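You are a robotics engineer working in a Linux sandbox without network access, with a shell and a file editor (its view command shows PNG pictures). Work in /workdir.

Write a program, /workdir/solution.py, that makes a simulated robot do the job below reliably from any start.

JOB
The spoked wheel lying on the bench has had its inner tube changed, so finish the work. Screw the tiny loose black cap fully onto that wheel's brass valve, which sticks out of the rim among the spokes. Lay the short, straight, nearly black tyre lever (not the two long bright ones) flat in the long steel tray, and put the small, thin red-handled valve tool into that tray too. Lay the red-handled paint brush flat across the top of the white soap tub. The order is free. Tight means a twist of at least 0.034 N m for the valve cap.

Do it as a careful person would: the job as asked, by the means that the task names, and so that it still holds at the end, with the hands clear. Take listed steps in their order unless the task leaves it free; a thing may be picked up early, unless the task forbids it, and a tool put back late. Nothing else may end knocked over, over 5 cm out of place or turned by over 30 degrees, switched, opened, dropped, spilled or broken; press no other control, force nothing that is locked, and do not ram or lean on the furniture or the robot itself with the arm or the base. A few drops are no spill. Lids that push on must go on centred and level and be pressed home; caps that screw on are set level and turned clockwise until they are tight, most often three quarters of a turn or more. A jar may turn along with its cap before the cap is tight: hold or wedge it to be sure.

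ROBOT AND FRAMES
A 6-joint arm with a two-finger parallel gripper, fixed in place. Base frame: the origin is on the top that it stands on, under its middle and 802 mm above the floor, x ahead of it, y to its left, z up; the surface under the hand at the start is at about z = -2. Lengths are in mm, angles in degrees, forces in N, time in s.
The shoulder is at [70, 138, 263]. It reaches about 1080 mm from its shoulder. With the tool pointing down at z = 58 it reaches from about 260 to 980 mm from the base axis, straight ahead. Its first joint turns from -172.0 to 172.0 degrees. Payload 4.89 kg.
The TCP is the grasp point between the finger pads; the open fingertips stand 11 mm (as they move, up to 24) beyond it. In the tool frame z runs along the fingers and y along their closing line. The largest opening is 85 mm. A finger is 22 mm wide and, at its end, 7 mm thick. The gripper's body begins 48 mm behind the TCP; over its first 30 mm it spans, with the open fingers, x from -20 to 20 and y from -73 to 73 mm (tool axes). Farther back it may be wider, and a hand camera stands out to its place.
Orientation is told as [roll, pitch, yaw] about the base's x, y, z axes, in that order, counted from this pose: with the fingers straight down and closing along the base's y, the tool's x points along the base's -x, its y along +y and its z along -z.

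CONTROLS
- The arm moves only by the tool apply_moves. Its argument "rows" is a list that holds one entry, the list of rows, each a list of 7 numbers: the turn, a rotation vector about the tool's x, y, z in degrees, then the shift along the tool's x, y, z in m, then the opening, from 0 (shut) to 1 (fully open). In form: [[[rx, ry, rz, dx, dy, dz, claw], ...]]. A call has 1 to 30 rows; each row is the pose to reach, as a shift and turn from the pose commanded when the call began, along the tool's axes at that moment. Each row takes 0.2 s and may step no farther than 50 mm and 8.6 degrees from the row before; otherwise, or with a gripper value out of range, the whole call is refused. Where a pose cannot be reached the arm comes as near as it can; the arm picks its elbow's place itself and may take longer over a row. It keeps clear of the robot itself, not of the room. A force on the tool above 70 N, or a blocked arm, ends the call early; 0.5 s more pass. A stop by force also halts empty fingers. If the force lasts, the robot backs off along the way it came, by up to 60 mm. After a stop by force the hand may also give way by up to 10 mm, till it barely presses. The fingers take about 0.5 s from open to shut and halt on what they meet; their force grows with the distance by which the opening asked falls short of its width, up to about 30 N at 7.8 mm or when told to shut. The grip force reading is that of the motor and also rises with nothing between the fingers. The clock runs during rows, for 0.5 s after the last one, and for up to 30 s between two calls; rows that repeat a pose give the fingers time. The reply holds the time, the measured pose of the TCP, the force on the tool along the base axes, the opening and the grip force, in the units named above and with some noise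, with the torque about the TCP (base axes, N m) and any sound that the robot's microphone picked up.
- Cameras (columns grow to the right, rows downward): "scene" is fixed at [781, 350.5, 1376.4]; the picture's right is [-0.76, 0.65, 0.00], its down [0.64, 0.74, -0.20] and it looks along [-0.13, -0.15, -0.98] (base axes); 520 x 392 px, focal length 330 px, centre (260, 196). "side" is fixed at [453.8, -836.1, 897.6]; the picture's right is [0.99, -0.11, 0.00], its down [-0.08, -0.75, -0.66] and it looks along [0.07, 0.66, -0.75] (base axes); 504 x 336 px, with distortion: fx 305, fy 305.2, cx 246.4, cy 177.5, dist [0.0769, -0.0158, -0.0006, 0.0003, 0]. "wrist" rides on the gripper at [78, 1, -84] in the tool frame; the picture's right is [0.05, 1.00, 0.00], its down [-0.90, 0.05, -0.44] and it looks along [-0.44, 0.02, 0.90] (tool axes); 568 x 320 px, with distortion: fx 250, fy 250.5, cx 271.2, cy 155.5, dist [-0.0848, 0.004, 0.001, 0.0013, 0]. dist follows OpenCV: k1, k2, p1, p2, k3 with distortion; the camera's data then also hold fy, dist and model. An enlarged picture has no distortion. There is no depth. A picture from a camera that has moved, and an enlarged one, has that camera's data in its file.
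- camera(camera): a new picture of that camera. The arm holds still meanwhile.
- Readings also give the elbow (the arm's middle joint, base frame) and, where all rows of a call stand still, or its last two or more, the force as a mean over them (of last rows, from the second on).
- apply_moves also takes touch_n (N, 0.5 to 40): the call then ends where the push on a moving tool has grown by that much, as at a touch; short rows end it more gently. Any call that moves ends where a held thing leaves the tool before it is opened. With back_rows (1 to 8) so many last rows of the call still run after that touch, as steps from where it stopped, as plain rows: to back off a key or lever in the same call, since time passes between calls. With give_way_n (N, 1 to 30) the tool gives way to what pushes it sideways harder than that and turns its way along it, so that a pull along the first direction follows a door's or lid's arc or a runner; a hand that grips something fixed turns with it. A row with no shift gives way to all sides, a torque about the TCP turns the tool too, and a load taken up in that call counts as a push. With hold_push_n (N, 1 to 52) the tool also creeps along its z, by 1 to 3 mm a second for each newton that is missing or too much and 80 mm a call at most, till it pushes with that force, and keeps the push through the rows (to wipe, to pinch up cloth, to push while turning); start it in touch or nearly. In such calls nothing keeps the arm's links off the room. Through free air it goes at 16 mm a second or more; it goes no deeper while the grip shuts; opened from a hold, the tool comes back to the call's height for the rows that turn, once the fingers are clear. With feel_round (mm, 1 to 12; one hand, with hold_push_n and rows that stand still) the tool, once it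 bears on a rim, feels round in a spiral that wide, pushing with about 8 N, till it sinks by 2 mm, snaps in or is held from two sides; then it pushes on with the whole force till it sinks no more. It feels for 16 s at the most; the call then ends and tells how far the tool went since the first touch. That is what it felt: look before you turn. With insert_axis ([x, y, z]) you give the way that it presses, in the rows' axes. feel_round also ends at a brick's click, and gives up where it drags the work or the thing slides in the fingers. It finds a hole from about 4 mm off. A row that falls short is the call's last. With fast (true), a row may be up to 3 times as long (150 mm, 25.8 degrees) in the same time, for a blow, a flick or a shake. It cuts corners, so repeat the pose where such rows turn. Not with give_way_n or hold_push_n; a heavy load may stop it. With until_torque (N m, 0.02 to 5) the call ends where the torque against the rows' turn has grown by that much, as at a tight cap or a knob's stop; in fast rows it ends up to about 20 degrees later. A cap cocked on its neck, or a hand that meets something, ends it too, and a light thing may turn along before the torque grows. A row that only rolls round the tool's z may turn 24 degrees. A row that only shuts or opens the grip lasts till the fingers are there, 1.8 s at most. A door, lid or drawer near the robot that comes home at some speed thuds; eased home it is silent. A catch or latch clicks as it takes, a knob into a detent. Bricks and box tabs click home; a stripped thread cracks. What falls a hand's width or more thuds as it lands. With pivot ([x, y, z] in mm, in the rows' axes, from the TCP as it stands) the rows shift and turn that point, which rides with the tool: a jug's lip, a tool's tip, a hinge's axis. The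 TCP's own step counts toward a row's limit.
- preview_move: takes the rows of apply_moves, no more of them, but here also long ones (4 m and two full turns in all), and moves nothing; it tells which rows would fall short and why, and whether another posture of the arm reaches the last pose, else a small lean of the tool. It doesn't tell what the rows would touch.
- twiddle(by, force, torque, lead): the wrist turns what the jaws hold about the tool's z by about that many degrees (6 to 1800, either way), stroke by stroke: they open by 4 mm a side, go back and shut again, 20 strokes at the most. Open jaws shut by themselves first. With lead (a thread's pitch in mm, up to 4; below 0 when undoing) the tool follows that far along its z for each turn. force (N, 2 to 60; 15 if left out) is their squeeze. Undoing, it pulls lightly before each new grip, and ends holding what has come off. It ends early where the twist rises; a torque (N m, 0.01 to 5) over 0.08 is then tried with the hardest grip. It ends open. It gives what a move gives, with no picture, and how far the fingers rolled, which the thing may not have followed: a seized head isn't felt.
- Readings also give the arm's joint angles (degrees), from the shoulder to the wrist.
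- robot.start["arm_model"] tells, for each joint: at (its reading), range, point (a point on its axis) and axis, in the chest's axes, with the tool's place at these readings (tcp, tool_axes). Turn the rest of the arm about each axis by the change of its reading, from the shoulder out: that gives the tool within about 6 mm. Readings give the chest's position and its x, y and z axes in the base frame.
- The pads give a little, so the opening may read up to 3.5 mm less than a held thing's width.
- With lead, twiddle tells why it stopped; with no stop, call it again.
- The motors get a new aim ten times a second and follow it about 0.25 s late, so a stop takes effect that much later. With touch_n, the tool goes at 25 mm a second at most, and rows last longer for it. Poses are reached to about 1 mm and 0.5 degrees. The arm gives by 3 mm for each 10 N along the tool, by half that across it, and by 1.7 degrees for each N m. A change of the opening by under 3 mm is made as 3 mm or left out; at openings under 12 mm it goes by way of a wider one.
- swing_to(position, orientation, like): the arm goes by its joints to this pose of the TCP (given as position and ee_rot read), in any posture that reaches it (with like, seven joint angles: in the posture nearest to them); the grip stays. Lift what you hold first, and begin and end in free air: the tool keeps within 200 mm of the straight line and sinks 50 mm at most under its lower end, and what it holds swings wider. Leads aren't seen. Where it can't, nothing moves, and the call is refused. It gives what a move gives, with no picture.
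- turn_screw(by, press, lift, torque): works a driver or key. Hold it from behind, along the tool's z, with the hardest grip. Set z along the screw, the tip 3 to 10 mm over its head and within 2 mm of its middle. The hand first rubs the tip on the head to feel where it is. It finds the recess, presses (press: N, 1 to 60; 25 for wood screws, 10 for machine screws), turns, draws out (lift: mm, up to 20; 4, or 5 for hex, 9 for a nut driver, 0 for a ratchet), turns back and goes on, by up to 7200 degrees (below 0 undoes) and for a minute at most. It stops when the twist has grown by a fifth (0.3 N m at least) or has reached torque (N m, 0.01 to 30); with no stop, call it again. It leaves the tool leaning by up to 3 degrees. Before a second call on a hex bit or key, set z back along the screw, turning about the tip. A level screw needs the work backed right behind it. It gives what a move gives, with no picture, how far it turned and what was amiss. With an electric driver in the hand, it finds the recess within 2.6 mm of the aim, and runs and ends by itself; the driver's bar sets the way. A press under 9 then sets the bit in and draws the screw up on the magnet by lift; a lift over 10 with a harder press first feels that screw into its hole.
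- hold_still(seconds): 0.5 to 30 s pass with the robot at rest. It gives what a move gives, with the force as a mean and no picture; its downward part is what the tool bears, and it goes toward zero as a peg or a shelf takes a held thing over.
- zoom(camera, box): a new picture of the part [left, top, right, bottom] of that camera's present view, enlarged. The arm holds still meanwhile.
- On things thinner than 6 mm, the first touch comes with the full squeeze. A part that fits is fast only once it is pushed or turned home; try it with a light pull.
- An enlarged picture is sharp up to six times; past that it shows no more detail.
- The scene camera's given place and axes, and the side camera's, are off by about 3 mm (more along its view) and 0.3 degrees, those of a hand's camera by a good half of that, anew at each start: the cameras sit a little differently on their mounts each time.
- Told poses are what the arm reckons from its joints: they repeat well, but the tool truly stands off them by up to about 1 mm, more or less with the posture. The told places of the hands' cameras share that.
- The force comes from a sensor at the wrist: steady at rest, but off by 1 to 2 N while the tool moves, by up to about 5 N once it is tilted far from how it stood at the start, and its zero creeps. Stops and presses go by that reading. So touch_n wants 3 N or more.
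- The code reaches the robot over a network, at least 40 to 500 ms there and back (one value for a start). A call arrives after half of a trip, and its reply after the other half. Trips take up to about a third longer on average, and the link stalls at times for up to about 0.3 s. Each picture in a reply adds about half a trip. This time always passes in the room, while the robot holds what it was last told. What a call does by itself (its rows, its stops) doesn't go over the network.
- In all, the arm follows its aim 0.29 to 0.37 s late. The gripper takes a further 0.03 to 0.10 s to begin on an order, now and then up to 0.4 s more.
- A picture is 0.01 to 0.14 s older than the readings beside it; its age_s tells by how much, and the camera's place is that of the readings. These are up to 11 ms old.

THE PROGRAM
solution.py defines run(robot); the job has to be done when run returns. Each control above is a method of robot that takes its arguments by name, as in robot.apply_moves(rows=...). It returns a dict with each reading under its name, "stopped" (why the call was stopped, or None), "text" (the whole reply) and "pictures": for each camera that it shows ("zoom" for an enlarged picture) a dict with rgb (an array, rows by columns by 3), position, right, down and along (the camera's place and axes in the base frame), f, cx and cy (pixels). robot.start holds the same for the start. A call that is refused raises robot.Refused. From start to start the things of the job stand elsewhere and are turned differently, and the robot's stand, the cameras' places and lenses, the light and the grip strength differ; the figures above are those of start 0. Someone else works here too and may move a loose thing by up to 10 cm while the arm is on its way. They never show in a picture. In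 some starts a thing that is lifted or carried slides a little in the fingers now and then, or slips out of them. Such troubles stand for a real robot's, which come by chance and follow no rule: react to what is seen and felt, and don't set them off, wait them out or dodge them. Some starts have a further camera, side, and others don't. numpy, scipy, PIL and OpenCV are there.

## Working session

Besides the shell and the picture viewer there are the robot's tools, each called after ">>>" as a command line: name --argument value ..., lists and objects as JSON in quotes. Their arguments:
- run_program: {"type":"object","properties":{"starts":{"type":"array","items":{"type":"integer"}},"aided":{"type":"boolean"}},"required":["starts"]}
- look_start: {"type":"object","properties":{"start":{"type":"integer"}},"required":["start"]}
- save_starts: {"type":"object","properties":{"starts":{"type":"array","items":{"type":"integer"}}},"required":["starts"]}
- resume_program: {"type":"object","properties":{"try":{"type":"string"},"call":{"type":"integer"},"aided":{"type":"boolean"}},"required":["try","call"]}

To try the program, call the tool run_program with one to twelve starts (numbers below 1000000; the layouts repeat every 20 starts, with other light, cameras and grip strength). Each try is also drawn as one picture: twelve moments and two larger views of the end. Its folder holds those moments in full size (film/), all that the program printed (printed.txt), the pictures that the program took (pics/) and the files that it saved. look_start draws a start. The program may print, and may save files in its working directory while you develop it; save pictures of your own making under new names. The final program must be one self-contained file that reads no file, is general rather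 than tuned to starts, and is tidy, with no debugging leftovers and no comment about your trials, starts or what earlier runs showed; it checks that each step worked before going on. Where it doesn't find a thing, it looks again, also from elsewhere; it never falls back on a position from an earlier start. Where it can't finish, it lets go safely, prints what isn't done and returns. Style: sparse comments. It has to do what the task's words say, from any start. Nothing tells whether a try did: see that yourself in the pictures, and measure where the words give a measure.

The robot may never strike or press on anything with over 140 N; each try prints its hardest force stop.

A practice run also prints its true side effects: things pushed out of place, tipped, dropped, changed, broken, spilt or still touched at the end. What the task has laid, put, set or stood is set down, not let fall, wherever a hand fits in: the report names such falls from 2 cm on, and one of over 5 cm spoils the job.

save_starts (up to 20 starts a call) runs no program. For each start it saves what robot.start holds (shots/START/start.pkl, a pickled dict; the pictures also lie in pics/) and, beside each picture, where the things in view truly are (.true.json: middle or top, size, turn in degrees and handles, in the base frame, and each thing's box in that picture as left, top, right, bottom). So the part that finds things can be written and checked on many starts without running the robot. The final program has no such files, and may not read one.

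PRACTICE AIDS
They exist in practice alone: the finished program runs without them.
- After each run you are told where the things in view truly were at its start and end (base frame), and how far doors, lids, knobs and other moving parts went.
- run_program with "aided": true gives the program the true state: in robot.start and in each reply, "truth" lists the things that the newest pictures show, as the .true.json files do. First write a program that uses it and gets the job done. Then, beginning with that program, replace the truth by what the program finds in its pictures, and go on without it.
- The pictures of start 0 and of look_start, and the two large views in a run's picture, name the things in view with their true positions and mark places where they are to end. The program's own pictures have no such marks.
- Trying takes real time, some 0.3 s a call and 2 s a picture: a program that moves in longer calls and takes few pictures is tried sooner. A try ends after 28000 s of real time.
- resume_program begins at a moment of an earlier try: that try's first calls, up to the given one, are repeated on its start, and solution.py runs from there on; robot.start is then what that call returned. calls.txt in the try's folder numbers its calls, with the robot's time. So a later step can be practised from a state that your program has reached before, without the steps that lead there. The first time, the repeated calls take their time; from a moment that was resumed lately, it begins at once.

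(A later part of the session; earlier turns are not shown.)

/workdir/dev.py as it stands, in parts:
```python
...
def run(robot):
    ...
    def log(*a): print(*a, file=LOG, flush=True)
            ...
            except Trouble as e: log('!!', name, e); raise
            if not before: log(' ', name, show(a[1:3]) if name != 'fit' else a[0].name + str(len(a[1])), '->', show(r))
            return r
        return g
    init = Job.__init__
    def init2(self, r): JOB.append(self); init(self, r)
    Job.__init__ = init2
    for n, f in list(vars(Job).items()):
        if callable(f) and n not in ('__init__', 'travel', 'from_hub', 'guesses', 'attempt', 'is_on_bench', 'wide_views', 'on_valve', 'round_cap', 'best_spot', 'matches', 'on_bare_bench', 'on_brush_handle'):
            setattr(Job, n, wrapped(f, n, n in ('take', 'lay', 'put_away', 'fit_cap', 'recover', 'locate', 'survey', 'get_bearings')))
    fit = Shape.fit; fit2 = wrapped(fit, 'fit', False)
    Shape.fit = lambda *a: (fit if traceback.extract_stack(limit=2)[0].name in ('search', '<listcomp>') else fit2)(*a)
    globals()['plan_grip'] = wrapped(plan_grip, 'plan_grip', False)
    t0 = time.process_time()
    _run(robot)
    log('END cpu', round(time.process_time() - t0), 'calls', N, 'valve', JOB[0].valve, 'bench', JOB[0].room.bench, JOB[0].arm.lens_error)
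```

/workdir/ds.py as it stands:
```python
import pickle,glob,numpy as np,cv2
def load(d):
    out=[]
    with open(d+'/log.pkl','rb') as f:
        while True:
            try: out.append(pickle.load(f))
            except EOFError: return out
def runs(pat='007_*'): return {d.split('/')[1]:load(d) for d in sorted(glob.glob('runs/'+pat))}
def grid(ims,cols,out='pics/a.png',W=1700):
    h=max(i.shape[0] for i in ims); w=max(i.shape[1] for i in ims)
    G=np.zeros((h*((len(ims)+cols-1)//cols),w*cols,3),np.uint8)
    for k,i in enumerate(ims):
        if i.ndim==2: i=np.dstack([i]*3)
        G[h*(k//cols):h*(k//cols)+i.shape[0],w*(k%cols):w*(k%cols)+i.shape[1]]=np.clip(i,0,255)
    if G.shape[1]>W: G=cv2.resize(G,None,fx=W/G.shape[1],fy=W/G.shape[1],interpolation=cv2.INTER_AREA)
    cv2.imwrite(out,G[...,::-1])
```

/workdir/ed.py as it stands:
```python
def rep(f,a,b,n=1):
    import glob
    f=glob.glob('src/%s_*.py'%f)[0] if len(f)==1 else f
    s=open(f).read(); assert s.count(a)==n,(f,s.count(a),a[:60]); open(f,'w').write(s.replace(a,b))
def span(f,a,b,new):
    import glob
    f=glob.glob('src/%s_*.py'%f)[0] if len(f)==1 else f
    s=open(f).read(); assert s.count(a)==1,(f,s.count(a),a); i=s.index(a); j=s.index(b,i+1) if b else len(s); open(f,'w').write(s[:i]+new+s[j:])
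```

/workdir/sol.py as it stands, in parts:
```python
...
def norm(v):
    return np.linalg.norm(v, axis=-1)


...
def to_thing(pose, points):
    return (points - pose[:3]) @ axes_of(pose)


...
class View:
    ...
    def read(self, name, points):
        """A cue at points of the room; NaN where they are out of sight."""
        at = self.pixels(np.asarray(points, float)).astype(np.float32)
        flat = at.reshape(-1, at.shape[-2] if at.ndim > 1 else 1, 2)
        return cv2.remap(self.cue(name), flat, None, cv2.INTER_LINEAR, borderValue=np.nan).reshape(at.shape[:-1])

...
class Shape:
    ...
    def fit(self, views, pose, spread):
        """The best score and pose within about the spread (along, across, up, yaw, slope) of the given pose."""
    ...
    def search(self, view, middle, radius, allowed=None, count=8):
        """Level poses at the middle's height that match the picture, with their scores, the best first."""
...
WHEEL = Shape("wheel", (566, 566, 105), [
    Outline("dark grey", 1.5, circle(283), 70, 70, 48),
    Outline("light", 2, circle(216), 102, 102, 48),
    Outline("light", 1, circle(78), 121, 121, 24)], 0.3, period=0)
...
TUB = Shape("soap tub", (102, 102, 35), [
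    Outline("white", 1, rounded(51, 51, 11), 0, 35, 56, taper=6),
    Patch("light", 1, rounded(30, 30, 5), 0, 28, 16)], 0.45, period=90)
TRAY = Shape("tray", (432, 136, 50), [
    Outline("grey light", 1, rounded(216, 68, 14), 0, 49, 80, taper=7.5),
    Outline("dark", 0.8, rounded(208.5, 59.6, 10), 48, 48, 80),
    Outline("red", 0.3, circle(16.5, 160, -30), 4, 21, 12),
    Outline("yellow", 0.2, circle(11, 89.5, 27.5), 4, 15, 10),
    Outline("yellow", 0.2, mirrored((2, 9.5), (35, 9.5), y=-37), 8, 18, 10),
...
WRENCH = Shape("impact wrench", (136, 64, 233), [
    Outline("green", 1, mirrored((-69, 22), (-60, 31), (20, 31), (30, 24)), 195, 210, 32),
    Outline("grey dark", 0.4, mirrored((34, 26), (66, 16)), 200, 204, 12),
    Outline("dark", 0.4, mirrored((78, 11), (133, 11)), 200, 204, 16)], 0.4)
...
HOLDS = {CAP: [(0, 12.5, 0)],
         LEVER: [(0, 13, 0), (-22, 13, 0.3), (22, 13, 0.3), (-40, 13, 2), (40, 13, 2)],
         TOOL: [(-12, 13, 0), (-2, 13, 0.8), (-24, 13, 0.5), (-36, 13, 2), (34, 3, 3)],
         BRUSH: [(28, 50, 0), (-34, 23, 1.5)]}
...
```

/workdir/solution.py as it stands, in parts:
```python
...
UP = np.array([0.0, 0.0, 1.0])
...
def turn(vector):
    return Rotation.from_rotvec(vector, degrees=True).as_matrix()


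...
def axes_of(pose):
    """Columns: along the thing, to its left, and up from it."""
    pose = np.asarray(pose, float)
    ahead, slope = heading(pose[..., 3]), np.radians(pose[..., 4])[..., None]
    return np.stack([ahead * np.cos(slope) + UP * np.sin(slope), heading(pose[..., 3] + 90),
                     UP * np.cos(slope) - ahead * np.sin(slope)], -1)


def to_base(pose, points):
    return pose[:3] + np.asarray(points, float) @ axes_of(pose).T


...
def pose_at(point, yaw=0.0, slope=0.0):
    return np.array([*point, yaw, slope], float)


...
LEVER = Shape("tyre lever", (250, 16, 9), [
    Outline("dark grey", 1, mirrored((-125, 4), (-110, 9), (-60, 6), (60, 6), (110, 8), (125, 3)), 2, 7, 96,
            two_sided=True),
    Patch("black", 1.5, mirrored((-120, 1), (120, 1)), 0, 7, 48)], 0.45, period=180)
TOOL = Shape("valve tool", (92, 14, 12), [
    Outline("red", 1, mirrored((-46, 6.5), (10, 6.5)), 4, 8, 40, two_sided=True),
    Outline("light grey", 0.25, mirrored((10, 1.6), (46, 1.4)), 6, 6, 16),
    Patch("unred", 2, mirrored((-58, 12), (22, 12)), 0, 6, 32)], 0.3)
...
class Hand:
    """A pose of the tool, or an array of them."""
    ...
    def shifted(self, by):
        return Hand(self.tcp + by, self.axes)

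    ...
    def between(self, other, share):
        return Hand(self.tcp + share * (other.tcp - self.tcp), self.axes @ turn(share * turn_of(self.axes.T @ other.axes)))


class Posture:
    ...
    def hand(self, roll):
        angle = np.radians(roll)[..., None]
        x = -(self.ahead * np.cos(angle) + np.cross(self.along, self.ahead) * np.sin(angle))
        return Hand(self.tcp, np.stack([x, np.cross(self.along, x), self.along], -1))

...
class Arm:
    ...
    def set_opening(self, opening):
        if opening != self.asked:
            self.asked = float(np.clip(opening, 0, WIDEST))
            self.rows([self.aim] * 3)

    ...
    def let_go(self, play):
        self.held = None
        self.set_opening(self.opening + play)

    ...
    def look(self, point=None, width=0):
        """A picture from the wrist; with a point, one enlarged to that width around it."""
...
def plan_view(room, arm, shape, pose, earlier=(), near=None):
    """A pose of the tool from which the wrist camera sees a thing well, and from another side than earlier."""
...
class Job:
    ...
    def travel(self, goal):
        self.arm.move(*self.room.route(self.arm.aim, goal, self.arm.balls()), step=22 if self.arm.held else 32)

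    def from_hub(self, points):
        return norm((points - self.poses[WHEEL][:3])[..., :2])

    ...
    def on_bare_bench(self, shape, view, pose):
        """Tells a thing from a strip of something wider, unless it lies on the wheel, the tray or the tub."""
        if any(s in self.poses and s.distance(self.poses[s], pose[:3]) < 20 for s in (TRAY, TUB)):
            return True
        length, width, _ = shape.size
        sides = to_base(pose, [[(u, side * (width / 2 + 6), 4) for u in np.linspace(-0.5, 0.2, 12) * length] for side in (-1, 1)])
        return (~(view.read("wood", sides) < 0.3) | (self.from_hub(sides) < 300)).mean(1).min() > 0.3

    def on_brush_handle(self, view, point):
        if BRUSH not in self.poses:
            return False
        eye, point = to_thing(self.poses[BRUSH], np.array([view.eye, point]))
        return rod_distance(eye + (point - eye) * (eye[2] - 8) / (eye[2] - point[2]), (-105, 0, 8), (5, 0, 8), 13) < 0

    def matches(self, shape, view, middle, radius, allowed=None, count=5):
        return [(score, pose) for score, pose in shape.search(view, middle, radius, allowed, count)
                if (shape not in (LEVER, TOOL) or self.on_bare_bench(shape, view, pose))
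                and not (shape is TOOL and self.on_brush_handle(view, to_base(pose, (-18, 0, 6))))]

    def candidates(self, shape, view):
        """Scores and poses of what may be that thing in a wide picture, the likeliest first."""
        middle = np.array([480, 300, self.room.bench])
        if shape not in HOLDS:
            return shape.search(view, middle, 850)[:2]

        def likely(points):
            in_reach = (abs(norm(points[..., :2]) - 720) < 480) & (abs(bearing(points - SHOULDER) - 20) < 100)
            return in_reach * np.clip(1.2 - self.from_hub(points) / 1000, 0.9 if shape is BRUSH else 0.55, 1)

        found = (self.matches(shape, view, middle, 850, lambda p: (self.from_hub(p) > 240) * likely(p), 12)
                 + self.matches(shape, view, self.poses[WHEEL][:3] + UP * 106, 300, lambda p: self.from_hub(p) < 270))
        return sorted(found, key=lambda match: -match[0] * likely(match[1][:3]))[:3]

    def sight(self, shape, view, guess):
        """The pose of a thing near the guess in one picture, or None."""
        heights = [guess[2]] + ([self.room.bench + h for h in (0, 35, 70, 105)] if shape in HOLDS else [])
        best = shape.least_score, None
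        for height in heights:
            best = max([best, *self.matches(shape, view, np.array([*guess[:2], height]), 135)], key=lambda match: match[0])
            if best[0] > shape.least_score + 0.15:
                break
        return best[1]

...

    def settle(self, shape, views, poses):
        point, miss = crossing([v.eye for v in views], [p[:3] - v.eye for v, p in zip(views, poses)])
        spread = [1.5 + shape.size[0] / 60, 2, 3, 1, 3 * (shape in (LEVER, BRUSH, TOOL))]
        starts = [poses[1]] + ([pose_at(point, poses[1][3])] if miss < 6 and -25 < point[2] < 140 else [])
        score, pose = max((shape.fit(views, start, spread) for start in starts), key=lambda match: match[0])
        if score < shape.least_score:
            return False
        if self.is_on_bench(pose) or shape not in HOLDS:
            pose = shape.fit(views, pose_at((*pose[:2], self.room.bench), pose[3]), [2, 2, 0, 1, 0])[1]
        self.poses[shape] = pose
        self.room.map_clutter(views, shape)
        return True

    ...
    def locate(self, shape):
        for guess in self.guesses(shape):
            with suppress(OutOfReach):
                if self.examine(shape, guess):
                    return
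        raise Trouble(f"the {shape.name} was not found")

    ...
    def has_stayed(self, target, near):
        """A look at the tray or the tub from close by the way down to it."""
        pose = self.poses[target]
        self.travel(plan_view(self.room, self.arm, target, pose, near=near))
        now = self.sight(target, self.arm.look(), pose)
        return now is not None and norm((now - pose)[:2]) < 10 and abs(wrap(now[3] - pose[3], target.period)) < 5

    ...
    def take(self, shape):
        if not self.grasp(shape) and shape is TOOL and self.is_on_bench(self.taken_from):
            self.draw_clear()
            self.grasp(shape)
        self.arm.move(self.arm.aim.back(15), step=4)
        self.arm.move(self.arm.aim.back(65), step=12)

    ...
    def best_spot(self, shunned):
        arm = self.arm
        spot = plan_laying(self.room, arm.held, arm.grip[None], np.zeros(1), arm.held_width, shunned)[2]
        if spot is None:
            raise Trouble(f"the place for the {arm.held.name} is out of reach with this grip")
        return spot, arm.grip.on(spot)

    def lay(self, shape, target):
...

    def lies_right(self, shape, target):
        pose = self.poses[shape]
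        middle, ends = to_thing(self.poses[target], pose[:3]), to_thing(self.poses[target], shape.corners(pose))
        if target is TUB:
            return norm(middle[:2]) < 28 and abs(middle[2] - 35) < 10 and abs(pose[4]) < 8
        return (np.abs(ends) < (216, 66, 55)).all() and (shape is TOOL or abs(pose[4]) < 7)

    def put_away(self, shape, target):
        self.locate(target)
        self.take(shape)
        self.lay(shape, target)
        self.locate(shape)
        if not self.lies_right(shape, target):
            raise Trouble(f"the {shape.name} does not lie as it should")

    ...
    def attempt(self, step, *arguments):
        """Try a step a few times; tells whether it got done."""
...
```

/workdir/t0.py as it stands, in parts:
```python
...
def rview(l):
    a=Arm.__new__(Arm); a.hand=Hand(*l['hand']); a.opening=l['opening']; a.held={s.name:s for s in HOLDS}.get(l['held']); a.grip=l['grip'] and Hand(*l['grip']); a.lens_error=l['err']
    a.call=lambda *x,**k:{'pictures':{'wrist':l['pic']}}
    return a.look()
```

View /workdir/pics/a.png

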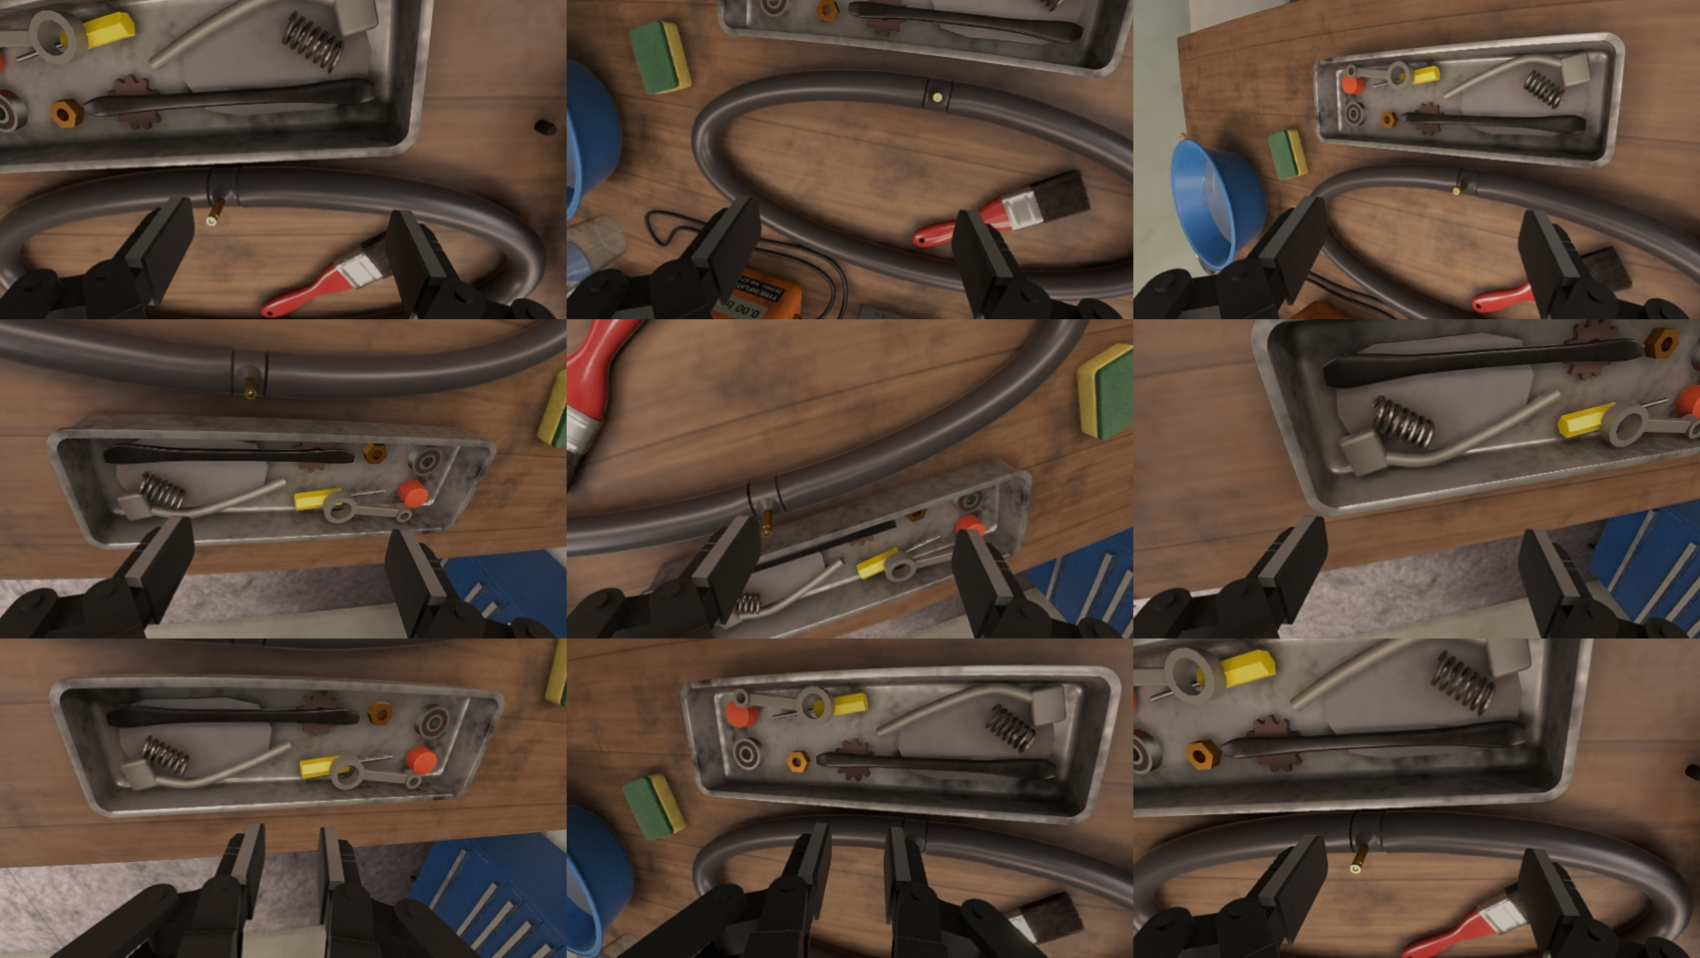

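```bash
cd /workdir && cat > v10.py <<'EOF'
from t0 import *
import re
S={s.name:s for s in (WHEEL,TRAY,TUB,WRENCH,*HOLDS)}
for d in sorted(glob.glob('runs/01[1-4]_*')):
    if not os.path.exists(d+'/log.pkl'): continue
    L={l['n']:l for l in load(d)}
    lines=open(d+'/log.txt').read().split('\n')
    for i,x in enumerate(lines):
        if x.startswith('  release') and lines[i+1].startswith('>> locate'):
            pose=np.array(re.search(r'\[(.*)\]',x).group(1).split(),float); sh=S[re.search(r'\((.*)\)',lines[i+1]).group(1)]
            ns=[int(re.search(r'#(\d+)',y).group(1)) for y in lines[i:i+12] if ' pic ' in y][:2]
            V=[rview(L[n]) for n in ns]
            f=[sh.fit([v],pose,[4+sh.size[0]/50,3,0,2,0]) for v in V]
            s=[sh.search(v,pose[:3],135,count=5) for v in V]
            b=sh.fit(V,pose,[1.5+sh.size[0]/60,2,3,1,3])
            print(d[5:],sh.name[-5:],'loc',['%.2f'%a for a,_ in f],'search',[[('%.2f'%a,int(norm((p-pose)[:2]))) for a,p in m[:2]] for m in s],'both %.2f'%b[0],to_thing(pose,b[1][:3]),b[1][3:]-pose[3:])
EOF
python v10.py | tr -d "'"
```

```text
011_start43 lever loc [0.74, 0.90] search [[(0.82, 53)], [(0.90, 5), (0.49, 139)]] both 0.70 [-1.8 -1.9 -9.3] [-0.7 -0.5]
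011_start44 lever loc [0.89, 0.85] search [[(0.88, 2)], [(0.85, 10), (0.73, 158)]] both 0.86 [ 1.8 -1.7 -2.4] [-0.6 -4. ]
011_start44  tool loc [0.88, 0.83] search [[(0.88, 3), (0.14, 157)], [(0.83, 1), (0.20, 93)]] both 0.40 [ 4.5 -1.5  3.2] [ 8.6 16. ]
011_start44 brush loc [0.90, 0.83] search [[(0.90, 0), (0.40, 94)], [(0.83, 1), (0.22, 161)]] both 0.84 [-0.7 -0.8 -0.5] [0.3 0.5]
011_start47 lever loc [0.77, 0.98] search [[(0.82, 35)], [(0.98, 8)]] both 0.78 [13.9  0.6 -2.9] [ 0.1 -0.7]
011_start47  tool loc [0.90, 0.88] search [[(0.90, 0), (0.24, 123)], [(0.88, 1), (0.80, 35)]] both 0.88 [ 0.3  0.4 -1.1] [-0.4  0.1]
011_start48 lever loc [0.81, 0.85] search [[(0.84, 3), (0.29, 172)], [(0.86, 4), (0.66, 164)]] both 0.75 [-2.9  0.6 -4.7] [-0.8 -4.2]
011_start48  tool loc [0.94, 0.90] search [[(0.94, 0), (0.81, 36)], [(0.90, 0), (0.84, 35)]] both 0.90 [ 0.3 -0.6 -0.5] [0.7 0.4]
011_start48 brush loc [0.90, 0.91] search [[(0.90, 2), (0.32, 86)], [(0.91, 2), (0.31, 93)]] both 0.95 [-0.1  1.9  0.5] [ 1.1 -4.2]
011_start49 lever loc [0.75, 0.77] search [[(0.88, 36), (0.48, 168)], [(0.77, 5), (0.13, 190)]] both 0.75 [ 8.4 -0.2  0.4] [-0.5 -0.9]
011_start49  tool loc [0.87, 0.94] search [[(0.86, 0), (0.74, 36)], [(0.94, 1), (0.81, 36)]] both 0.87 [-0.4 -0.1 -1.9] [0.6 0.9]
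011_start57 lever loc [0.94, 0.94] search [[(0.92, 1)], [(0.94, 6)]] both 0.92 [ 3.   2.4 -4.5] [0.1 0.3]
011_start57  tool loc [0.85, 0.70] search [[(0.85, 0), (0.16, 105)], [(0.70, 0), (0.15, 172)]] both 0.71 [0.6 0.2 1.1] [-0.9  2.3]
011_start57 brush loc [0.94, 0.93] search [[(0.94, 2), (0.30, 90)], [(0.93, 1), (0.33, 89)]] both 0.87 [ 1.1  0.5 -1.6] [ 0.2 -0.1]
011_start60 lever loc [0.77, 0.85] search [[(0.81, 37), (0.50, 152)], [(0.85, 2), (0.36, 142)]] both 0.74 [ 6.6 -1.3 -1.3] [-0.9 -1.1]
011_start60  tool loc [0.96, 0.96] search [[(0.96, 2), (0.16, 146)], [(0.96, 1), (0.15, 142)]] both 0.96 [-0.4 -1.8  2. ] [-1.2  1.2]
011_start60 brush loc [0.95, 0.90] search [[(0.95, 0), (0.33, 94)], [(0.90, 0), (0.39, 115)]] both 0.90 [ 0.2 -0.3 -1.4] [-0.1  0.4]
011_start61 lever loc [0.80, 0.89] search [[(0.80, 2)], [(0.62, 78)]] both 0.78 [ 2.4 -2.7 -7.9] [-1.1  1.1]
011_start61  tool loc [0.93, 0.93] search [[(0.93, 1), (0.80, 37)], [(0.93, 0), (0.81, 36)]] both 0.93 [-1.1  0.3 -0.8] [ 0.1 -0.5]
011_start61 brush loc [0.92, 0.86] search [[(0.92, 2), (0.36, 96)], [(0.86, 3), (0.43, 94)]] both 0.88 [-1.1  2.9  1.4] [0.4 2.3]
012_start63 lever loc [0.71, 0.87] search [[(0.91, 115), (0.85, 53)], [(0.53, 134), (0.51, 52)]] both 0.66 [-4.8  0.  -6.9] [0.5 0.1]
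012_start63  tool loc [0.94, 0.92] search [[(0.94, 4), (0.22, 146)], [(0.92, 3), (0.23, 101)]] both 0.92 [0.2 4.4 0.6] [0.1 1.4]
012_start63 brush loc [0.87, 0.81] search [[(0.87, 2), (0.38, 98)], [(0.81, 2), (0.33, 78)]] both 0.85 [-2.1 -0.4 -1.4] [-1.1  0.9]
012_start67 lever loc [0.94, 0.81] search [[(0.94, 0)], [(0.80, 7), (0.74, 84)]] both 0.80 [-1.  -0.1  0.1] [-0.5  0.9]
012_start67  tool loc [0.91, 0.95] search [[(0.91, 1), (0.79, 35)], [(0.95, 1), (0.85, 35)]] both 0.91 [ 0.2  1.2 -0.3] [-0.8  1. ]
012_start69 lever loc [0.75, 0.50] search [[(0.90, 32), (0.56, 134)], [(0.51, 5), (0.25, 140)]] both 0.51 [ 5.2 -3.5 -0.9] [-1.3 -1.2]
012_start69  tool loc [0.96, 0.94] search [[(0.96, 1), (0.82, 35)], [(0.94, 1), (0.82, 35)]] both 0.94 [-0.3  1.5  0. ] [-1.3  2.2]
012_start69 brush loc [0.91, 0.85] search [[(0.91, 2), (0.39, 93)], [(0.85, 1), (0.33, 95)]] both 0.86 [ 1.9  0.3 -2.1] [0.3 0.5]
012_start75 lever loc [0.86, 0.87] search [[(0.80, 2), (0.69, 100)], [(0.87, 2), (0.02, 165)]] both 0.84 [ 2.4 -1.2 -2. ] [-0.1 -1.3]
012_start77 lever loc [0.94, 0.90] search [[(0.94, 4), (0.42, 152)], [(0.90, 3), (0.43, 146)]] both 0.91 [  1.8  -1.5 -11.2] [-0.2 -0.8]
012_start77  tool loc [0.96, 0.92] search [[(0.96, 0), (0.15, 81)], [(0.92, 0), (0.21, 70)]] both 0.91 [ 0.1  0.9 -0.5] [-0.8 -0.2]
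012_start80 lever loc [0.80, 0.76] search [[(0.80, 9)], [(0.47, 8)]] both 0.75 [ 7.5  0.5 -0.1] [-0.7  0.3]
012_start80  tool loc [0.96, 0.96] search [[(0.96, 3), (0.17, 143)], [(0.96, 3), (0.16, 144)]] both 0.96 [-0.5 -3.4 -0.2] [1.3 1.8]
014_start65 lever loc [0.74, 0.59] search [[(0.63, 1)], [(0.59, 4), (0.54, 141)]] both 0.61 [ 5.4 -0.1 -3.2] [-0.   0.9]
014_start65  tool loc [0.91, 0.94] search [[(0.91, 0), (0.77, 36)], [(0.94, 0), (0.18, 131)]] both 0.91 [-1.1  0.2 -0.9] [0.1 1. ]
014_start65 brush loc [0.86, 0.86] search [[(0.86, 0), (0.33, 96)], [(0.86, 0), (0.29, 98)]] both 0.90 [-0.3  0.1 -3. ] [0.2 0.4]
014_start66 lever loc [0.73, 0.79] search [[(0.56, 2), (0.55, 57)], [(0.57, 77)]] both 0.71 [ 5.3  1.4 -3.8] [-0.1  1.7]
014_start66 lever loc [0.74, 0.78] search [[(0.59, 6), (0.52, 59)], [(0.76, 4), (0.57, 76)]] both 0.74 [-2.3  1.3 -2.3] [-0. -1.]
014_start66  tool loc [0.94, 0.97] search [[(0.94, 2), (0.21, 89)], [(0.97, 2), (0.26, 130)]] both 0.95 [ 0.9  2.6 -1.8] [-0.   0.5]
014_start66 brush loc [0.89, 0.89] search [[(0.89, 0), (0.30, 95)], [(0.89, 0)]] both 0.91 [-0.2  0.2 -2.2] [0.2 0.3]
014_start70 lever loc [0.76, 0.69] search [[(0.76, 2), (0.27, 87)], [(0.67, 4), (0.37, 190)]] both 0.67 [ 2.7 -1.4  0. ] [-0.7  1.1]
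014_start70  tool loc [0.74, 0.78] search [[(0.74, 5), (0.65, 36)], [(0.78, 1), (0.68, 32)]] both 0.63 [  0.7  -6.2 -17.5] [ 1.7 -9.9]
014_start70 brush loc [0.87, 0.90] search [[(0.87, 1), (0.32, 87)], [(0.90, 2), (0.31, 88)]] both 0.90 [ 1.3 -0.3 -3.1] [ 0.1 -0.3]
014_start95 lever loc [0.88, 0.86] search [[(0.88, 3)], [(0.87, 3)]] both 0.84 [ 3.7 -1.3 -9.3] [ 0.2 -5.6]
014_start95  tool loc [0.64, 0.79] search [[(0.63, 31), (0.23, 199)], [(0.79, 0), (0.20, 95)]] both 0.74 [ -0.7  -4.6 -11.8] [ 2.6 -0. ]
014_start95 brush loc [0.88, 0.86] search [[(0.88, 0), (0.28, 95)], [(0.86, 1), (0.29, 94)]] both 0.89 [ 0.1  0.4 -3.4] [0.3 1.1]
```

```bash
cd /workdir && cat > e1.py <<'EOF'
from ed import *
span('f','    def sight(','    def settle','''    def view_of(self, shape, pose, earlier=(), near=None):
        self.travel(plan_view(self.room, self.arm, shape, pose, earlier, near))
        return self.arm.look()

    def sight(self, shape, view, guess):
        """The pose of a thing near the guess in one picture, or None."""
        found = [(shape.least_score, None), shape.fit([view], guess, [4 + shape.size[0] / 50, 3, 0, 2, 0])]
        for height in [guess[2]] + ([self.room.bench + h for h in (0, 35, 70, 105)] if shape in HOLDS else []):
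            found += shape.search(view, np.array([*guess[:2], height]), 135, count=5)
            score, pose = max((match for match in found if match[1] is None or self.is_credible(shape, view, match[1])),
                              key=lambda match: match[0])
            if score > shape.least_score + 0.15:
                break
        return pose

    def examine(self, shape, guess):
        """Look at a thing from two sides and note its pose; tells whether it was there."""
        views, sightings = [], []
        while len(views) < (5 if sightings else 2):
            views.append(self.view_of(shape, guess, views[-2:]))
            pose = self.sight(shape, views[-1], guess)
            if pose is None:
                continue
            guess = pose
            sightings.append((views[-1], pose))
            if len(sightings) > 1 and self.settle(shape, *zip(*sightings[-2:])):
                return True
        return False

''')
span('f','    def matches(','    def candidates','''    def is_credible(self, shape, view, pose):
        if shape is TOOL and self.on_brush_handle(view, to_base(pose, (-18, 0, 6))):
            return False
        return shape not in (LEVER, TOOL) or self.on_bare_bench(shape, view, pose)

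''')
span('f','        found = (self.matches(shape, view, middle, 850','        return sorted(found, key=lambda match: -match[0] * likely','''        found = (shape.search(view, middle, 850, lambda p: (self.from_hub(p) > 240) * likely(p), 12)
                 + shape.search(view, self.poses[WHEEL][:3] + UP * 106, 300, lambda p: self.from_hub(p) < 270, 5))
        found = [match for match in found if self.is_credible(shape, view, match[1])]
''')
rep('f','''        self.travel(plan_view(self.room, self.arm, target, pose, near=near))
        now = self.sight(target, self.arm.look(), pose)
''','''        now = self.sight(target, self.view_of(target, pose, near=near), pose)
''')
rep('f','''    def lies_right(self, shape, target):
        pose = self.poses[shape]
''','''    def lies_right(self, shape, target):
        laid, views = self.poses[shape], []
        for _ in range(2):
            views.append(self.view_of(shape, laid, views))
        if not self.settle(shape, views, [laid, laid]):
            self.locate(shape)
        pose = self.poses[shape]
''')
rep('f','abs(middle[2] - 35) < 10 and abs(pose[4]) < 8','abs(middle[2] - 35) < 10 and abs(pose[4]) < 9')
rep('f','(shape is TOOL or abs(pose[4]) < 7)','(shape is TOOL or abs(pose[4]) < 10)')
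rep('f','''        self.lay(shape, target)
        self.locate(shape)
''','''        self.lay(shape, target)
''')
rep('dev.py',"'on_bare_bench'","'on_bare_bench', 'is_credible', 'view_of'")
rep('dev.py',"('search', '<listcomp>')","('search', '<listcomp>', 'sight')")
EOF
python e1.py
cat > inj.py <<'EOF'


# ---- fault injection (development only)
def run(robot):
    job = Job(robot); rng = np.random.default_rng(int(robot.start['pictures']['scene']['rgb'].sum()) % 1000)
    def drop(shape, target, share, jitter):
        job.locate(target); job.take(shape); arm = job.arm
        a, b = arm.aim, job.best_spot([])[1].shifted(UP * 80)
        h = a.between(b, share).shifted(np.r_[rng.uniform(-1, 1, 2) * jitter, 0] @ axes_of(job.poses[target]).T + UP * 30)
        h = Hand(h.tcp, turn(UP * rng.uniform(-25, 25)) @ h.axes)
        with suppress(OutOfReach): job.travel(h)
        arm.let_go(10); arm.set_opening(0)
        job.poses[shape] = pose_at((*arm.hand.tcp[:2], job.room.bench)); print('dropped', shape.name, arm.hand.tcp)
    job.attempt(job.get_bearings)
    for shape, target, share, jitter in PLAN:
        if share is not None and not job.attempt(drop, shape, target, share, np.array(jitter)): continue
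        print(shape.name, share, job.attempt(job.put_away, shape, target))
EOF
cat > mki.sh <<'EOF'
#!/bin/sh
cat src/[a-z]_*.py inj.py > solution.py; echo "PLAN = $1" >> solution.py; cat dev.py >> solution.py
EOF
chmod +x mki.sh; ./mki.sh "[(LEVER,TRAY,1,(30,25)),(TOOL,TRAY,1,(60,30)),(TOOL,TRAY,1,(60,30)),(BRUSH,TUB,0.5,(30,30))]"
```

```text
(no output)
```

>>> run_program --starts '[11,12,13,14]' --aided true

```text
start 11: the program ran to its end; ended at 926 s after 467 calls; force stops 1, the hardest at 93 N; side effects: tray bit tipped; tray bit tipped; tray bit tipped; tray bit tipped; tray bit tipped; junk spring tipped; picture: runs/015_start11/film.png
truly, at the start (base frame, mm): worn tyre lever middle [628.0, 65.0, 112.0], turned 48.0 degrees; steel tray top [1024.0, 290.0, 2.0], turned 52.0 degrees; rear wheel middle [494.0, -84.0, 72.0], turned 48.0 degrees; red valve tool middle [877.0, -84.0, 4.0], turned -122.0 degrees; long steel tray middle [1024.0, 290.0, 23.0], turned 52.0 degrees; soap brush middle [932.0, 499.0, 6.0], turned -149.0 degrees; tyre soap tub middle [319.0, 285.0, 15.0], turned -57.0 degrees; ninth length of the rear tyre bead middle [375.0, -283.0, 96.0], turned to -0.0 degrees (shut 0.0, open 85.0); tenth length of the rear tyre bead middle [460.0, -314.0, 96.0], turned to -0.0 degrees (shut 0.0, open 85.0); sprocket nut middle [496.0, -123.0, 125.0], turned 48.0 degrees; eighth length of the rear tyre bead middle [307.0, -223.0, 96.0], turned to -0.0 degrees (shut 0.0, open 85.0); sprocket nut middle [455.0, -86.0, 125.0], turned 48.0 degrees; rear sprocket middle [494.0, -84.0, 118.0], turned 48.0 degrees; eleventh length of the rear tyre bead middle [551.0, -309.0, 96.0], turned to -0.0 degrees (shut 0.0,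 open 85.0); sprocket nut middle [533.0, -82.0, 125.0], turned 48.0 degrees; seventh length of the rear tyre bead middle [268.0, -141.0, 96.0], turned to -0.0 degrees (shut 0.0, open 85.0)
truly, at the end (base frame, mm): worn tyre lever middle [882.0, 108.0, 6.0], turned 92.0 degrees; steel tray top [932.0, 30.0, 2.0], turned 92.0 degrees; rear wheel middle [494.0, -84.0, 72.0], turned 48.0 degrees; red valve tool middle [931.0, -8.0, 8.0], turned -99.0 degrees; long steel tray middle [932.0, 30.0, 23.0], turned 92.0 degrees; soap brush middle [865.0, 384.0, 6.0], turned -136.0 degrees; tyre soap tub middle [319.0, 285.0, 15.0], turned -57.0 degrees; new inner tube valve pin middle [874.0, 319.0, 75.0], slid to -0.0 (shut 0.0, open 2.0); new inner tube valve middle [876.0, 323.0, 41.0], turned 60.0 degrees; new inner tube middle [800.0, 426.0, 19.0]; valve spring middle [913.0, 300.0, 10.0], turned 46.0 degrees; old sprocket middle [820.0, 297.0, 10.0], turned -7.0 degrees; brass nut middle [777.0, 146.0, 8.0], turned -122.0 degrees; connecting rod middle [665.0, 211.0, 33.0], turned 93.0 degrees; small yellow screwdriver middle [625.0, 297.0, 6.0], turned 50.0 degrees; impact socket middle [583.0, 501.0, 200.0], turned to -0.0 degrees (shut 0.0, open 360.0)
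truly, parts that move: ninth length of the rear tyre bead turns from 0 (shut) to 85 (open) degrees: -0 at the start, -0 to -0 on the way, -0 at the end; tenth length of the rear tyre bead turns from 0 (shut) to 85 (open) degrees: -0 at the start, -0 to -0 on the way, -0 at the end; eighth length of the rear tyre bead turns from 0 (shut) to 85 (open) degrees: -0 at the start, -0 to -0 on the way, -0 at the end; eleventh length of the rear tyre bead turns from 0 (shut) to 85 (open) degrees: -0 at the start, -0 to -0 on the way, -0 at the end; seventh length of the rear tyre bead turns from 0 (shut) to 85 (open) degrees: -0 at the start, -0 to -0 on the way, -0 at the end; thirteenth length of the rear tyre bead turns from 0 (shut) to 85 (open) degrees: -0 at the start, -0 to -0 on the way, -0 at the end; twelfth length of the rear tyre bead turns from 0 (shut) to 85 (open) degrees: -0 at the start, -0 to -0 on the way, -0 at the end; fourteenth length of the rear tyre bead turns from 0 (shut) to 85 (open) degrees: -0 at the start, -0 to -0 on the way, -0 at the end
dropped tyre lever [965.5 245.3 141.4]
Trouble: the place for the tyre lever is out of reach with this grip.
Trouble: the arm was held up.
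Trouble: the arm was held up.
Trouble: the arm was held up.
Trouble: the arm was held up.
tyre lever 1 False
Trouble: the arm was held up.
Trouble: the arm was held up.
dropped valve tool [983.8  94.8 149. ]
Trouble: the fingers missed the valve tool.
Trouble: something is in the way of the valve tool.
Trouble: something is in the way of the valve tool.
Trouble: the valve tool was not found.
valve tool 1 True
dropped valve tool [911.7 -44.5 145.5]
valve tool 1 True
Trouble: something is in the way of the brush.
Trouble: something is in the way of the brush.
Trouble: something is in the way of the brush.
Trouble: something is in the way of the brush.
Trouble: something is in the way of the brush.

start 12: the program ran to its end; ended at 545 s after 268 calls; force stops 0; side effects: junk spring tipped; steel tray was pushed out of place; new tube valve was pushed out of place; new tube was pushed out of place; picture: runs/015_start12/film.png
truly, at the start (base frame, mm): worn tyre lever middle [485.0, 397.0, 108.0], turned 86.0 degrees; steel tray top [680.0, 780.0, -1.0], turned 77.0 degrees; rear wheel middle [470.0, 197.0, 68.0], turned 86.0 degrees; red valve tool middle [681.0, 490.0, 1.0], turned 177.0 degrees; long steel tray middle [680.0, 780.0, 20.0], turned 77.0 degrees; soap brush middle [410.0, 853.0, 3.0], turned 86.0 degrees; tyre soap tub middle [192.0, 515.0, 12.0], turned 96.0 degrees; cordless impact wrench middle [6.0, 596.0, 139.0], turned 112.0 degrees; third length of the rear tyre bead middle [287.0, 340.0, 91.0], turned to -0.0 degrees (shut 0.0, open 85.0); impact wrench trigger middle [-3.0, 619.0, 150.0], slid to -0.0 (shut 0.0, open 7.0); second length of the rear tyre bead middle [356.0, 399.0, 91.0], turned to -0.0 degrees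 (shut 0.0, open 85.0); fourth length of the rear tyre bead middle [246.0, 259.0, 91.0], turned to -0.0 degrees (shut 0.0, open 85.0); impact socket middle [-32.0, 689.0, 197.0], turned to -0.0 degrees (shut 0.0, open 360.0); first length of the rear tyre bead middle [442.0, 427.0, 91.0], turned to -0.0 degrees (shut 0.0, open 85.0); fifth length of the rear tyre bead middle [240.0, 168.0, 91.0], turned to -0.0 degrees (shut 0.0, open 85.0); battery pack middle [10.0, 587.0, 22.0], turned 112.0 degrees
truly, at the end (base frame, mm): worn tyre lever middle [567.0, 599.0, 59.0], turned 27.0 degrees; steel tray top [524.0, 522.0, 73.0], turned 39.0 degrees; rear wheel middle [469.0, 197.0, 68.0], turned 86.0 degrees; red valve tool middle [473.0, 552.0, 83.0], turned 42.0 degrees; long steel tray middle [525.0, 530.0, 92.0], turned 39.0 degrees; soap brush middle [243.0, 790.0, 3.0], turned 90.0 degrees; tyre soap tub middle [185.0, 512.0, 12.0], turned 100.0 degrees; new inner tube middle [292.0, 792.0, 16.0]; new inner tube valve middle [316.0, 768.0, 31.0], turned 115.0 degrees; battery charger middle [101.0, 824.0, 17.0], turned 87.0 degrees; battery pack middle [76.0, 825.0, 67.0], turned 87.0 degrees; battery charger plug middle [-16.0, 905.0, 105.0], turned 86.0 degrees; air chuck middle [132.0, 1023.0, 152.0], turned 86.0 degrees; impact wrench trigger middle [-3.0, 619.0, 150.0], slid to -0.0 (shut 0.0, open 7.0); battery charger cord middle [0.0, 892.0, 20.0]; cordless impact wrench middle [6.0, 596.0, 139.0], turned 112.0 degrees
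truly, parts that move: third length of the rear tyre bead turns from 0 (shut) to 85 (open) degrees: -0 at the start, -0 to -0 on the way, -0 at the end; impact wrench trigger slides from 0 (shut) to 7 (open) mm: -0 at the start, -0 to -0 on the way, -0 at the end; second length of the rear tyre bead turns from 0 (shut) to 85 (open) degrees: -0 at the start, -0 to -0 on the way, -0 at the end; fourth length of the rear tyre bead turns from 0 (shut) to 85 (open) degrees: -0 at the start, -0 to -0 on the way, -0 at the end; impact socket turns from 0 (shut) to 360 (open) degrees: -0 at the start, -0 to -0 on the way, -0 at the end; first length of the rear tyre bead turns from 0 (shut) to 85 (open) degrees: -0 at the start, -0 to -0 on the way, -0 at the end; fifth length of the rear tyre bead turns from 0 (shut) to 85 (open) degrees: -0 at the start, -0 to -0 on the way, -0 at the end; ninth length of the rear tyre bead turns from 0 (shut) to 85 (open) degrees: -0 at the start, -0 to -0 on the way, -0 at the end
dropped tyre lever [632.6 724.1 137.7]
tyre lever 1 True
dropped valve tool [665.9 653.5 140.1]
Trouble: the valve tool slipped out of the fingers.
Trouble: the arm was held up.
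Trouble: the arm was held up.
Trouble: the arm was held up.
Trouble: the arm was held up.
valve tool 1 False
Trouble: the arm was held up.
Trouble: the arm was held up.
Trouble: the arm was held up.
Trouble: the arm was held up.
Trouble: the arm was held up.
Trouble: the arm was held up.
Trouble: something is in the way of the brush.
Trouble: something is in the way of the brush.
Trouble: something is in the way of the brush.
Trouble: something is in the way of the brush.

start 13: the program ran to its end; ended at 852 s after 464 calls; force stops 0; side effects: steel tray was pushed out of place; floor lever was dropped, not set down; worn tyre lever was let fall 10 cm into its place; picture: runs/015_start13/film.png
truly, at the start (base frame, mm): worn tyre lever middle [626.0, -39.0, 110.0], turned 39.0 degrees; steel tray top [1042.0, 58.0, -1.0], turned -151.0 degrees; rear wheel middle [470.0, -165.0, 70.0], turned 39.0 degrees; red valve tool middle [821.0, -228.0, 1.0], turned -115.0 degrees; long steel tray middle [1042.0, 58.0, 20.0], turned -151.0 degrees; soap brush middle [769.0, 240.0, 4.0], turned -117.0 degrees; tyre soap tub middle [400.0, 292.0, 13.0], turned -54.0 degrees; sprocket nut middle [509.0, -170.0, 122.0], turned 39.0 degrees; sprocket nut middle [466.0, -204.0, 122.0], turned 39.0 degrees; rear sprocket middle [470.0, -165.0, 115.0], turned 39.0 degrees; sprocket nut middle [474.0, -127.0, 122.0], turned 39.0 degrees; sprocket nut middle [431.0, -161.0, 122.0], turned 39.0 degrees; thirteenth length of the rear tyre bead middle [649.0, -315.0, 93.0], turned to -0.0 degrees (shut 0.0, open 85.0); twelfth length of the rear tyre bead middle [578.0, -371.0, 93.0], turned to -0.0 degrees (shut 0.0, open 85.0); fourteenth length of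 the rear tyre bead middle [692.0, -235.0, 93.0], turned to -0.0 degrees (shut 0.0, open 85.0); eleventh length of the rear tyre bead middle [491.0, -397.0, 93.0], turned to -0.0 degrees (shut 0.0, open 85.0)
truly, at the end (base frame, mm): worn tyre lever middle [943.0, -129.0, 17.0], turned 48.0 degrees; steel tray top [971.0, -56.0, -1.0], turned -140.0 degrees; rear wheel middle [470.0, -165.0, 70.0], turned 39.0 degrees; red valve tool middle [855.0, -169.0, 5.0], turned 20.0 degrees; long steel tray middle [971.0, -56.0, 20.0], turned -140.0 degrees; soap brush middle [395.0, 295.0, 38.0], turned -54.0 degrees; tyre soap tub middle [400.0, 292.0, 13.0], turned -54.0 degrees; third length of the rear tyre bead middle [449.0, 66.0, 93.0], turned to -0.0 degrees (shut 0.0, open 85.0); fourth length of the rear tyre bead middle [362.0, 41.0, 93.0], turned to -0.0 degrees (shut 0.0, open 85.0); second length of the rear tyre bead middle [540.0, 57.0, 93.0], turned to -0.0 degrees (shut 0.0, open 85.0); cordless impact wrench middle [528.0, 355.0, 139.0], turned 75.0 degrees; battery pack middle [526.0, 345.0, 22.0], turned 75.0 degrees; fifth length of the rear tyre bead middle [292.0, -16.0, 93.0], turned to -0.0 degrees (shut 0.0, open 85.0); first length of the rear tyre bead middle [619.0, 13.0, 93.0], turned to -0.0 degrees (shut 0.0, open 85.0); impact socket middle [555.0, 452.0, 198.0], turned to -0.0 degrees (shut 0.0, open 360.0); wooden bearer middle [564.0, -90.0, 11.0], turned 39.0 degrees
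truly, parts that move: thirteenth length of the rear tyre bead turns from 0 (shut) to 85 (open) degrees: -0 at the start, -0 to -0 on the way, -0 at the end; twelfth length of the rear tyre bead turns from 0 (shut) to 85 (open) degrees: -0 at the start, -0 to -0 on the way, -0 at the end; fourteenth length of the rear tyre bead turns from 0 (shut) to 85 (open) degrees: -0 at the start, -0 to -0 on the way, -0 at the end; eleventh length of the rear tyre bead turns from 0 (shut) to 85 (open) degrees: -0 at the start, -0 to -0 on the way, -0 at the end; ninth length of the rear tyre bead turns from 0 (shut) to 85 (open) degrees: -0 at the start, -0 to -0 on the way, -0 at the end; eighth length of the rear tyre bead turns from 0 (shut) to 85 (open) degrees: -0 at the start, -0 to -0 on the way, -0 at the end; tenth length of the rear tyre bead turns from 0 (shut) to 85 (open) degrees: -0 at the start, -0 to -0 on the way, -0 at the end; seventh length of the rear tyre bead turns from 0 (shut) to 85 (open) degrees: -0 at the start, -0 to -0 on the way, -0 at the end
dropped tyre lever [992.7 -21.5 144.2]
Trouble: the fingers missed the tyre lever.
Trouble: the fingers missed the tyre lever.
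Trouble: the fingers missed the tyre lever.
Trouble: the fingers missed the tyre lever.
Trouble: the fingers missed the tyre lever.
tyre lever 1 False
dropped valve tool [906.6 -20.2 134.8]
Trouble: something is in the way of the valve tool.
Trouble: something is in the way of the valve tool.
valve tool 1 True
Trouble: the fingers did not get down beside the valve tool.
Trouble: something is in the way of the valve tool.
Trouble: something is in the way of the valve tool.
Trouble: something is in the way of the valve tool.
Trouble: something is in the way of the valve tool.
dropped brush [601.3 247.8 144.5]
brush 0.5 True

start 14: the program ran to its end; ended at 593 s after 271 calls; force stops 0; side effects: floor lever was dropped, not set down; valve tool was dropped, not set down; worn tyre lever was let fall 10 cm into its place; red valve tool was let fall 11 cm into its place; picture: runs/015_start14/film.png
truly, at the start (base frame, mm): worn tyre lever middle [462.0, 350.0, 112.0], turned 89.0 degrees; steel tray top [637.0, 735.0, 4.0], turned 83.0 degrees; rear wheel middle [459.0, 149.0, 72.0], turned 89.0 degrees; red valve tool middle [672.0, 443.0, 6.0], turned -175.0 degrees; long steel tray middle [637.0, 735.0, 25.0], turned 83.0 degrees; soap brush middle [358.0, 800.0, 8.0], turned 89.0 degrees; tyre soap tub middle [144.0, 451.0, 17.0], turned 107.0 degrees; second length of the rear tyre bead middle [332.0, 344.0, 96.0], turned to -0.0 degrees (shut 0.0, open 85.0); third length of the rear tyre bead middle [267.0, 281.0, 96.0], turned to -0.0 degrees (shut 0.0, open 85.0); sprocket nut middle [432.0, 177.0, 125.0], turned 89.0 degrees; first length of the rear tyre bead middle [417.0, 377.0, 96.0], turned to -0.0 degrees (shut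 0.0, open 85.0); fourth length of the rear tyre bead middle [232.0, 197.0, 96.0], turned to -0.0 degrees (shut 0.0, open 85.0); sprocket nut middle [487.0, 176.0, 125.0], turned 89.0 degrees; rear sprocket middle [459.0, 149.0, 118.0], turned 89.0 degrees; sprocket nut middle [431.0, 122.0, 125.0], turned 89.0 degrees; sixteenth length of the rear tyre bead middle [507.0, 376.0, 96.0], turned to -0.0 degrees (shut 0.0, open 85.0)
truly, at the end (base frame, mm): worn tyre lever middle [590.0, 706.0, 14.0], turned 82.0 degrees; steel tray top [636.0, 735.0, 4.0], turned 83.0 degrees; rear wheel middle [459.0, 149.0, 72.0], turned 89.0 degrees; red valve tool middle [625.0, 645.0, 16.0], turned -106.0 degrees; long steel tray middle [636.0, 735.0, 25.0], turned 83.0 degrees; soap brush middle [144.0, 448.0, 42.0], turned 107.0 degrees; tyre soap tub middle [144.0, 451.0, 17.0], turned 107.0 degrees; impact wrench direction switch middle [12.0, 577.0, 167.0], slid to 0.0 (shut 0.0, open 8.0); cordless impact wrench middle [11.0, 584.0, 144.0], turned 64.0 degrees; impact wrench trigger middle [22.0, 606.0, 155.0], slid to -0.0 (shut 0.0, open 7.0); impact socket middle [55.0, 675.0, 202.0], turned to -0.0 degrees (shut 0.0, open 360.0); battery pack middle [7.0, 575.0, 27.0], turned 64.0 degrees; second length of the rear tyre bead middle [332.0, 344.0, 96.0], turned to -0.0 degrees (shut 0.0, open 85.0); third length of the rear tyre bead middle [267.0, 281.0, 96.0], turned to -0.0 degrees (shut 0.0, open 85.0); battery pack middle [47.0, 754.0, 72.0], turned 89.0 degrees; battery charger middle [72.0, 754.0, 22.0], turned 89.0 degrees
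truly, parts that move: second length of the rear tyre bead turns from 0 (shut) to 85 (open) degrees: -0 at the start, -0 to -0 on the way, -0 at the end; third length of the rear tyre bead turns from 0 (shut) to 85 (open) degrees: -0 at the start, -0 to -0 on the way, -0 at the end; first length of the rear tyre bead turns from 0 (shut) to 85 (open) degrees: -0 at the start, -0 to -0 on the way, -0 at the end; fourth length of the rear tyre bead turns from 0 (shut) to 85 (open) degrees: -0 at the start, -0 to -0 on the way, -0 at the end; sixteenth length of the rear tyre bead turns from 0 (shut) to 85 (open) degrees: -0 at the start, -0 to -0 on the way, -0 at the end; eighth length of the rear tyre bead turns from 0 (shut) to 85 (open) degrees: -0 at the start, -0 to -0 on the way, -0 at the end; ninth length of the rear tyre bead turns from 0 (shut) to 85 (open) degrees: -0 at the start, -0 to -0 on the way, -0 at the end; seventh length of the rear tyre bead turns from 0 (shut) to 85 (open) degrees: -0 at the start, -0 to -0 on the way, -0 at the end
dropped tyre lever [608.4 702.2 149.6]
tyre lever 1 True
dropped valve tool [621.2 615.1 146.6]
valve tool 1 True
dropped valve tool [622.6 700.9 144.9]
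Trouble: the fingers missed the valve tool.
valve tool 1 True
dropped brush [228.1 626.3 149.6]
brush 0.5 True
```

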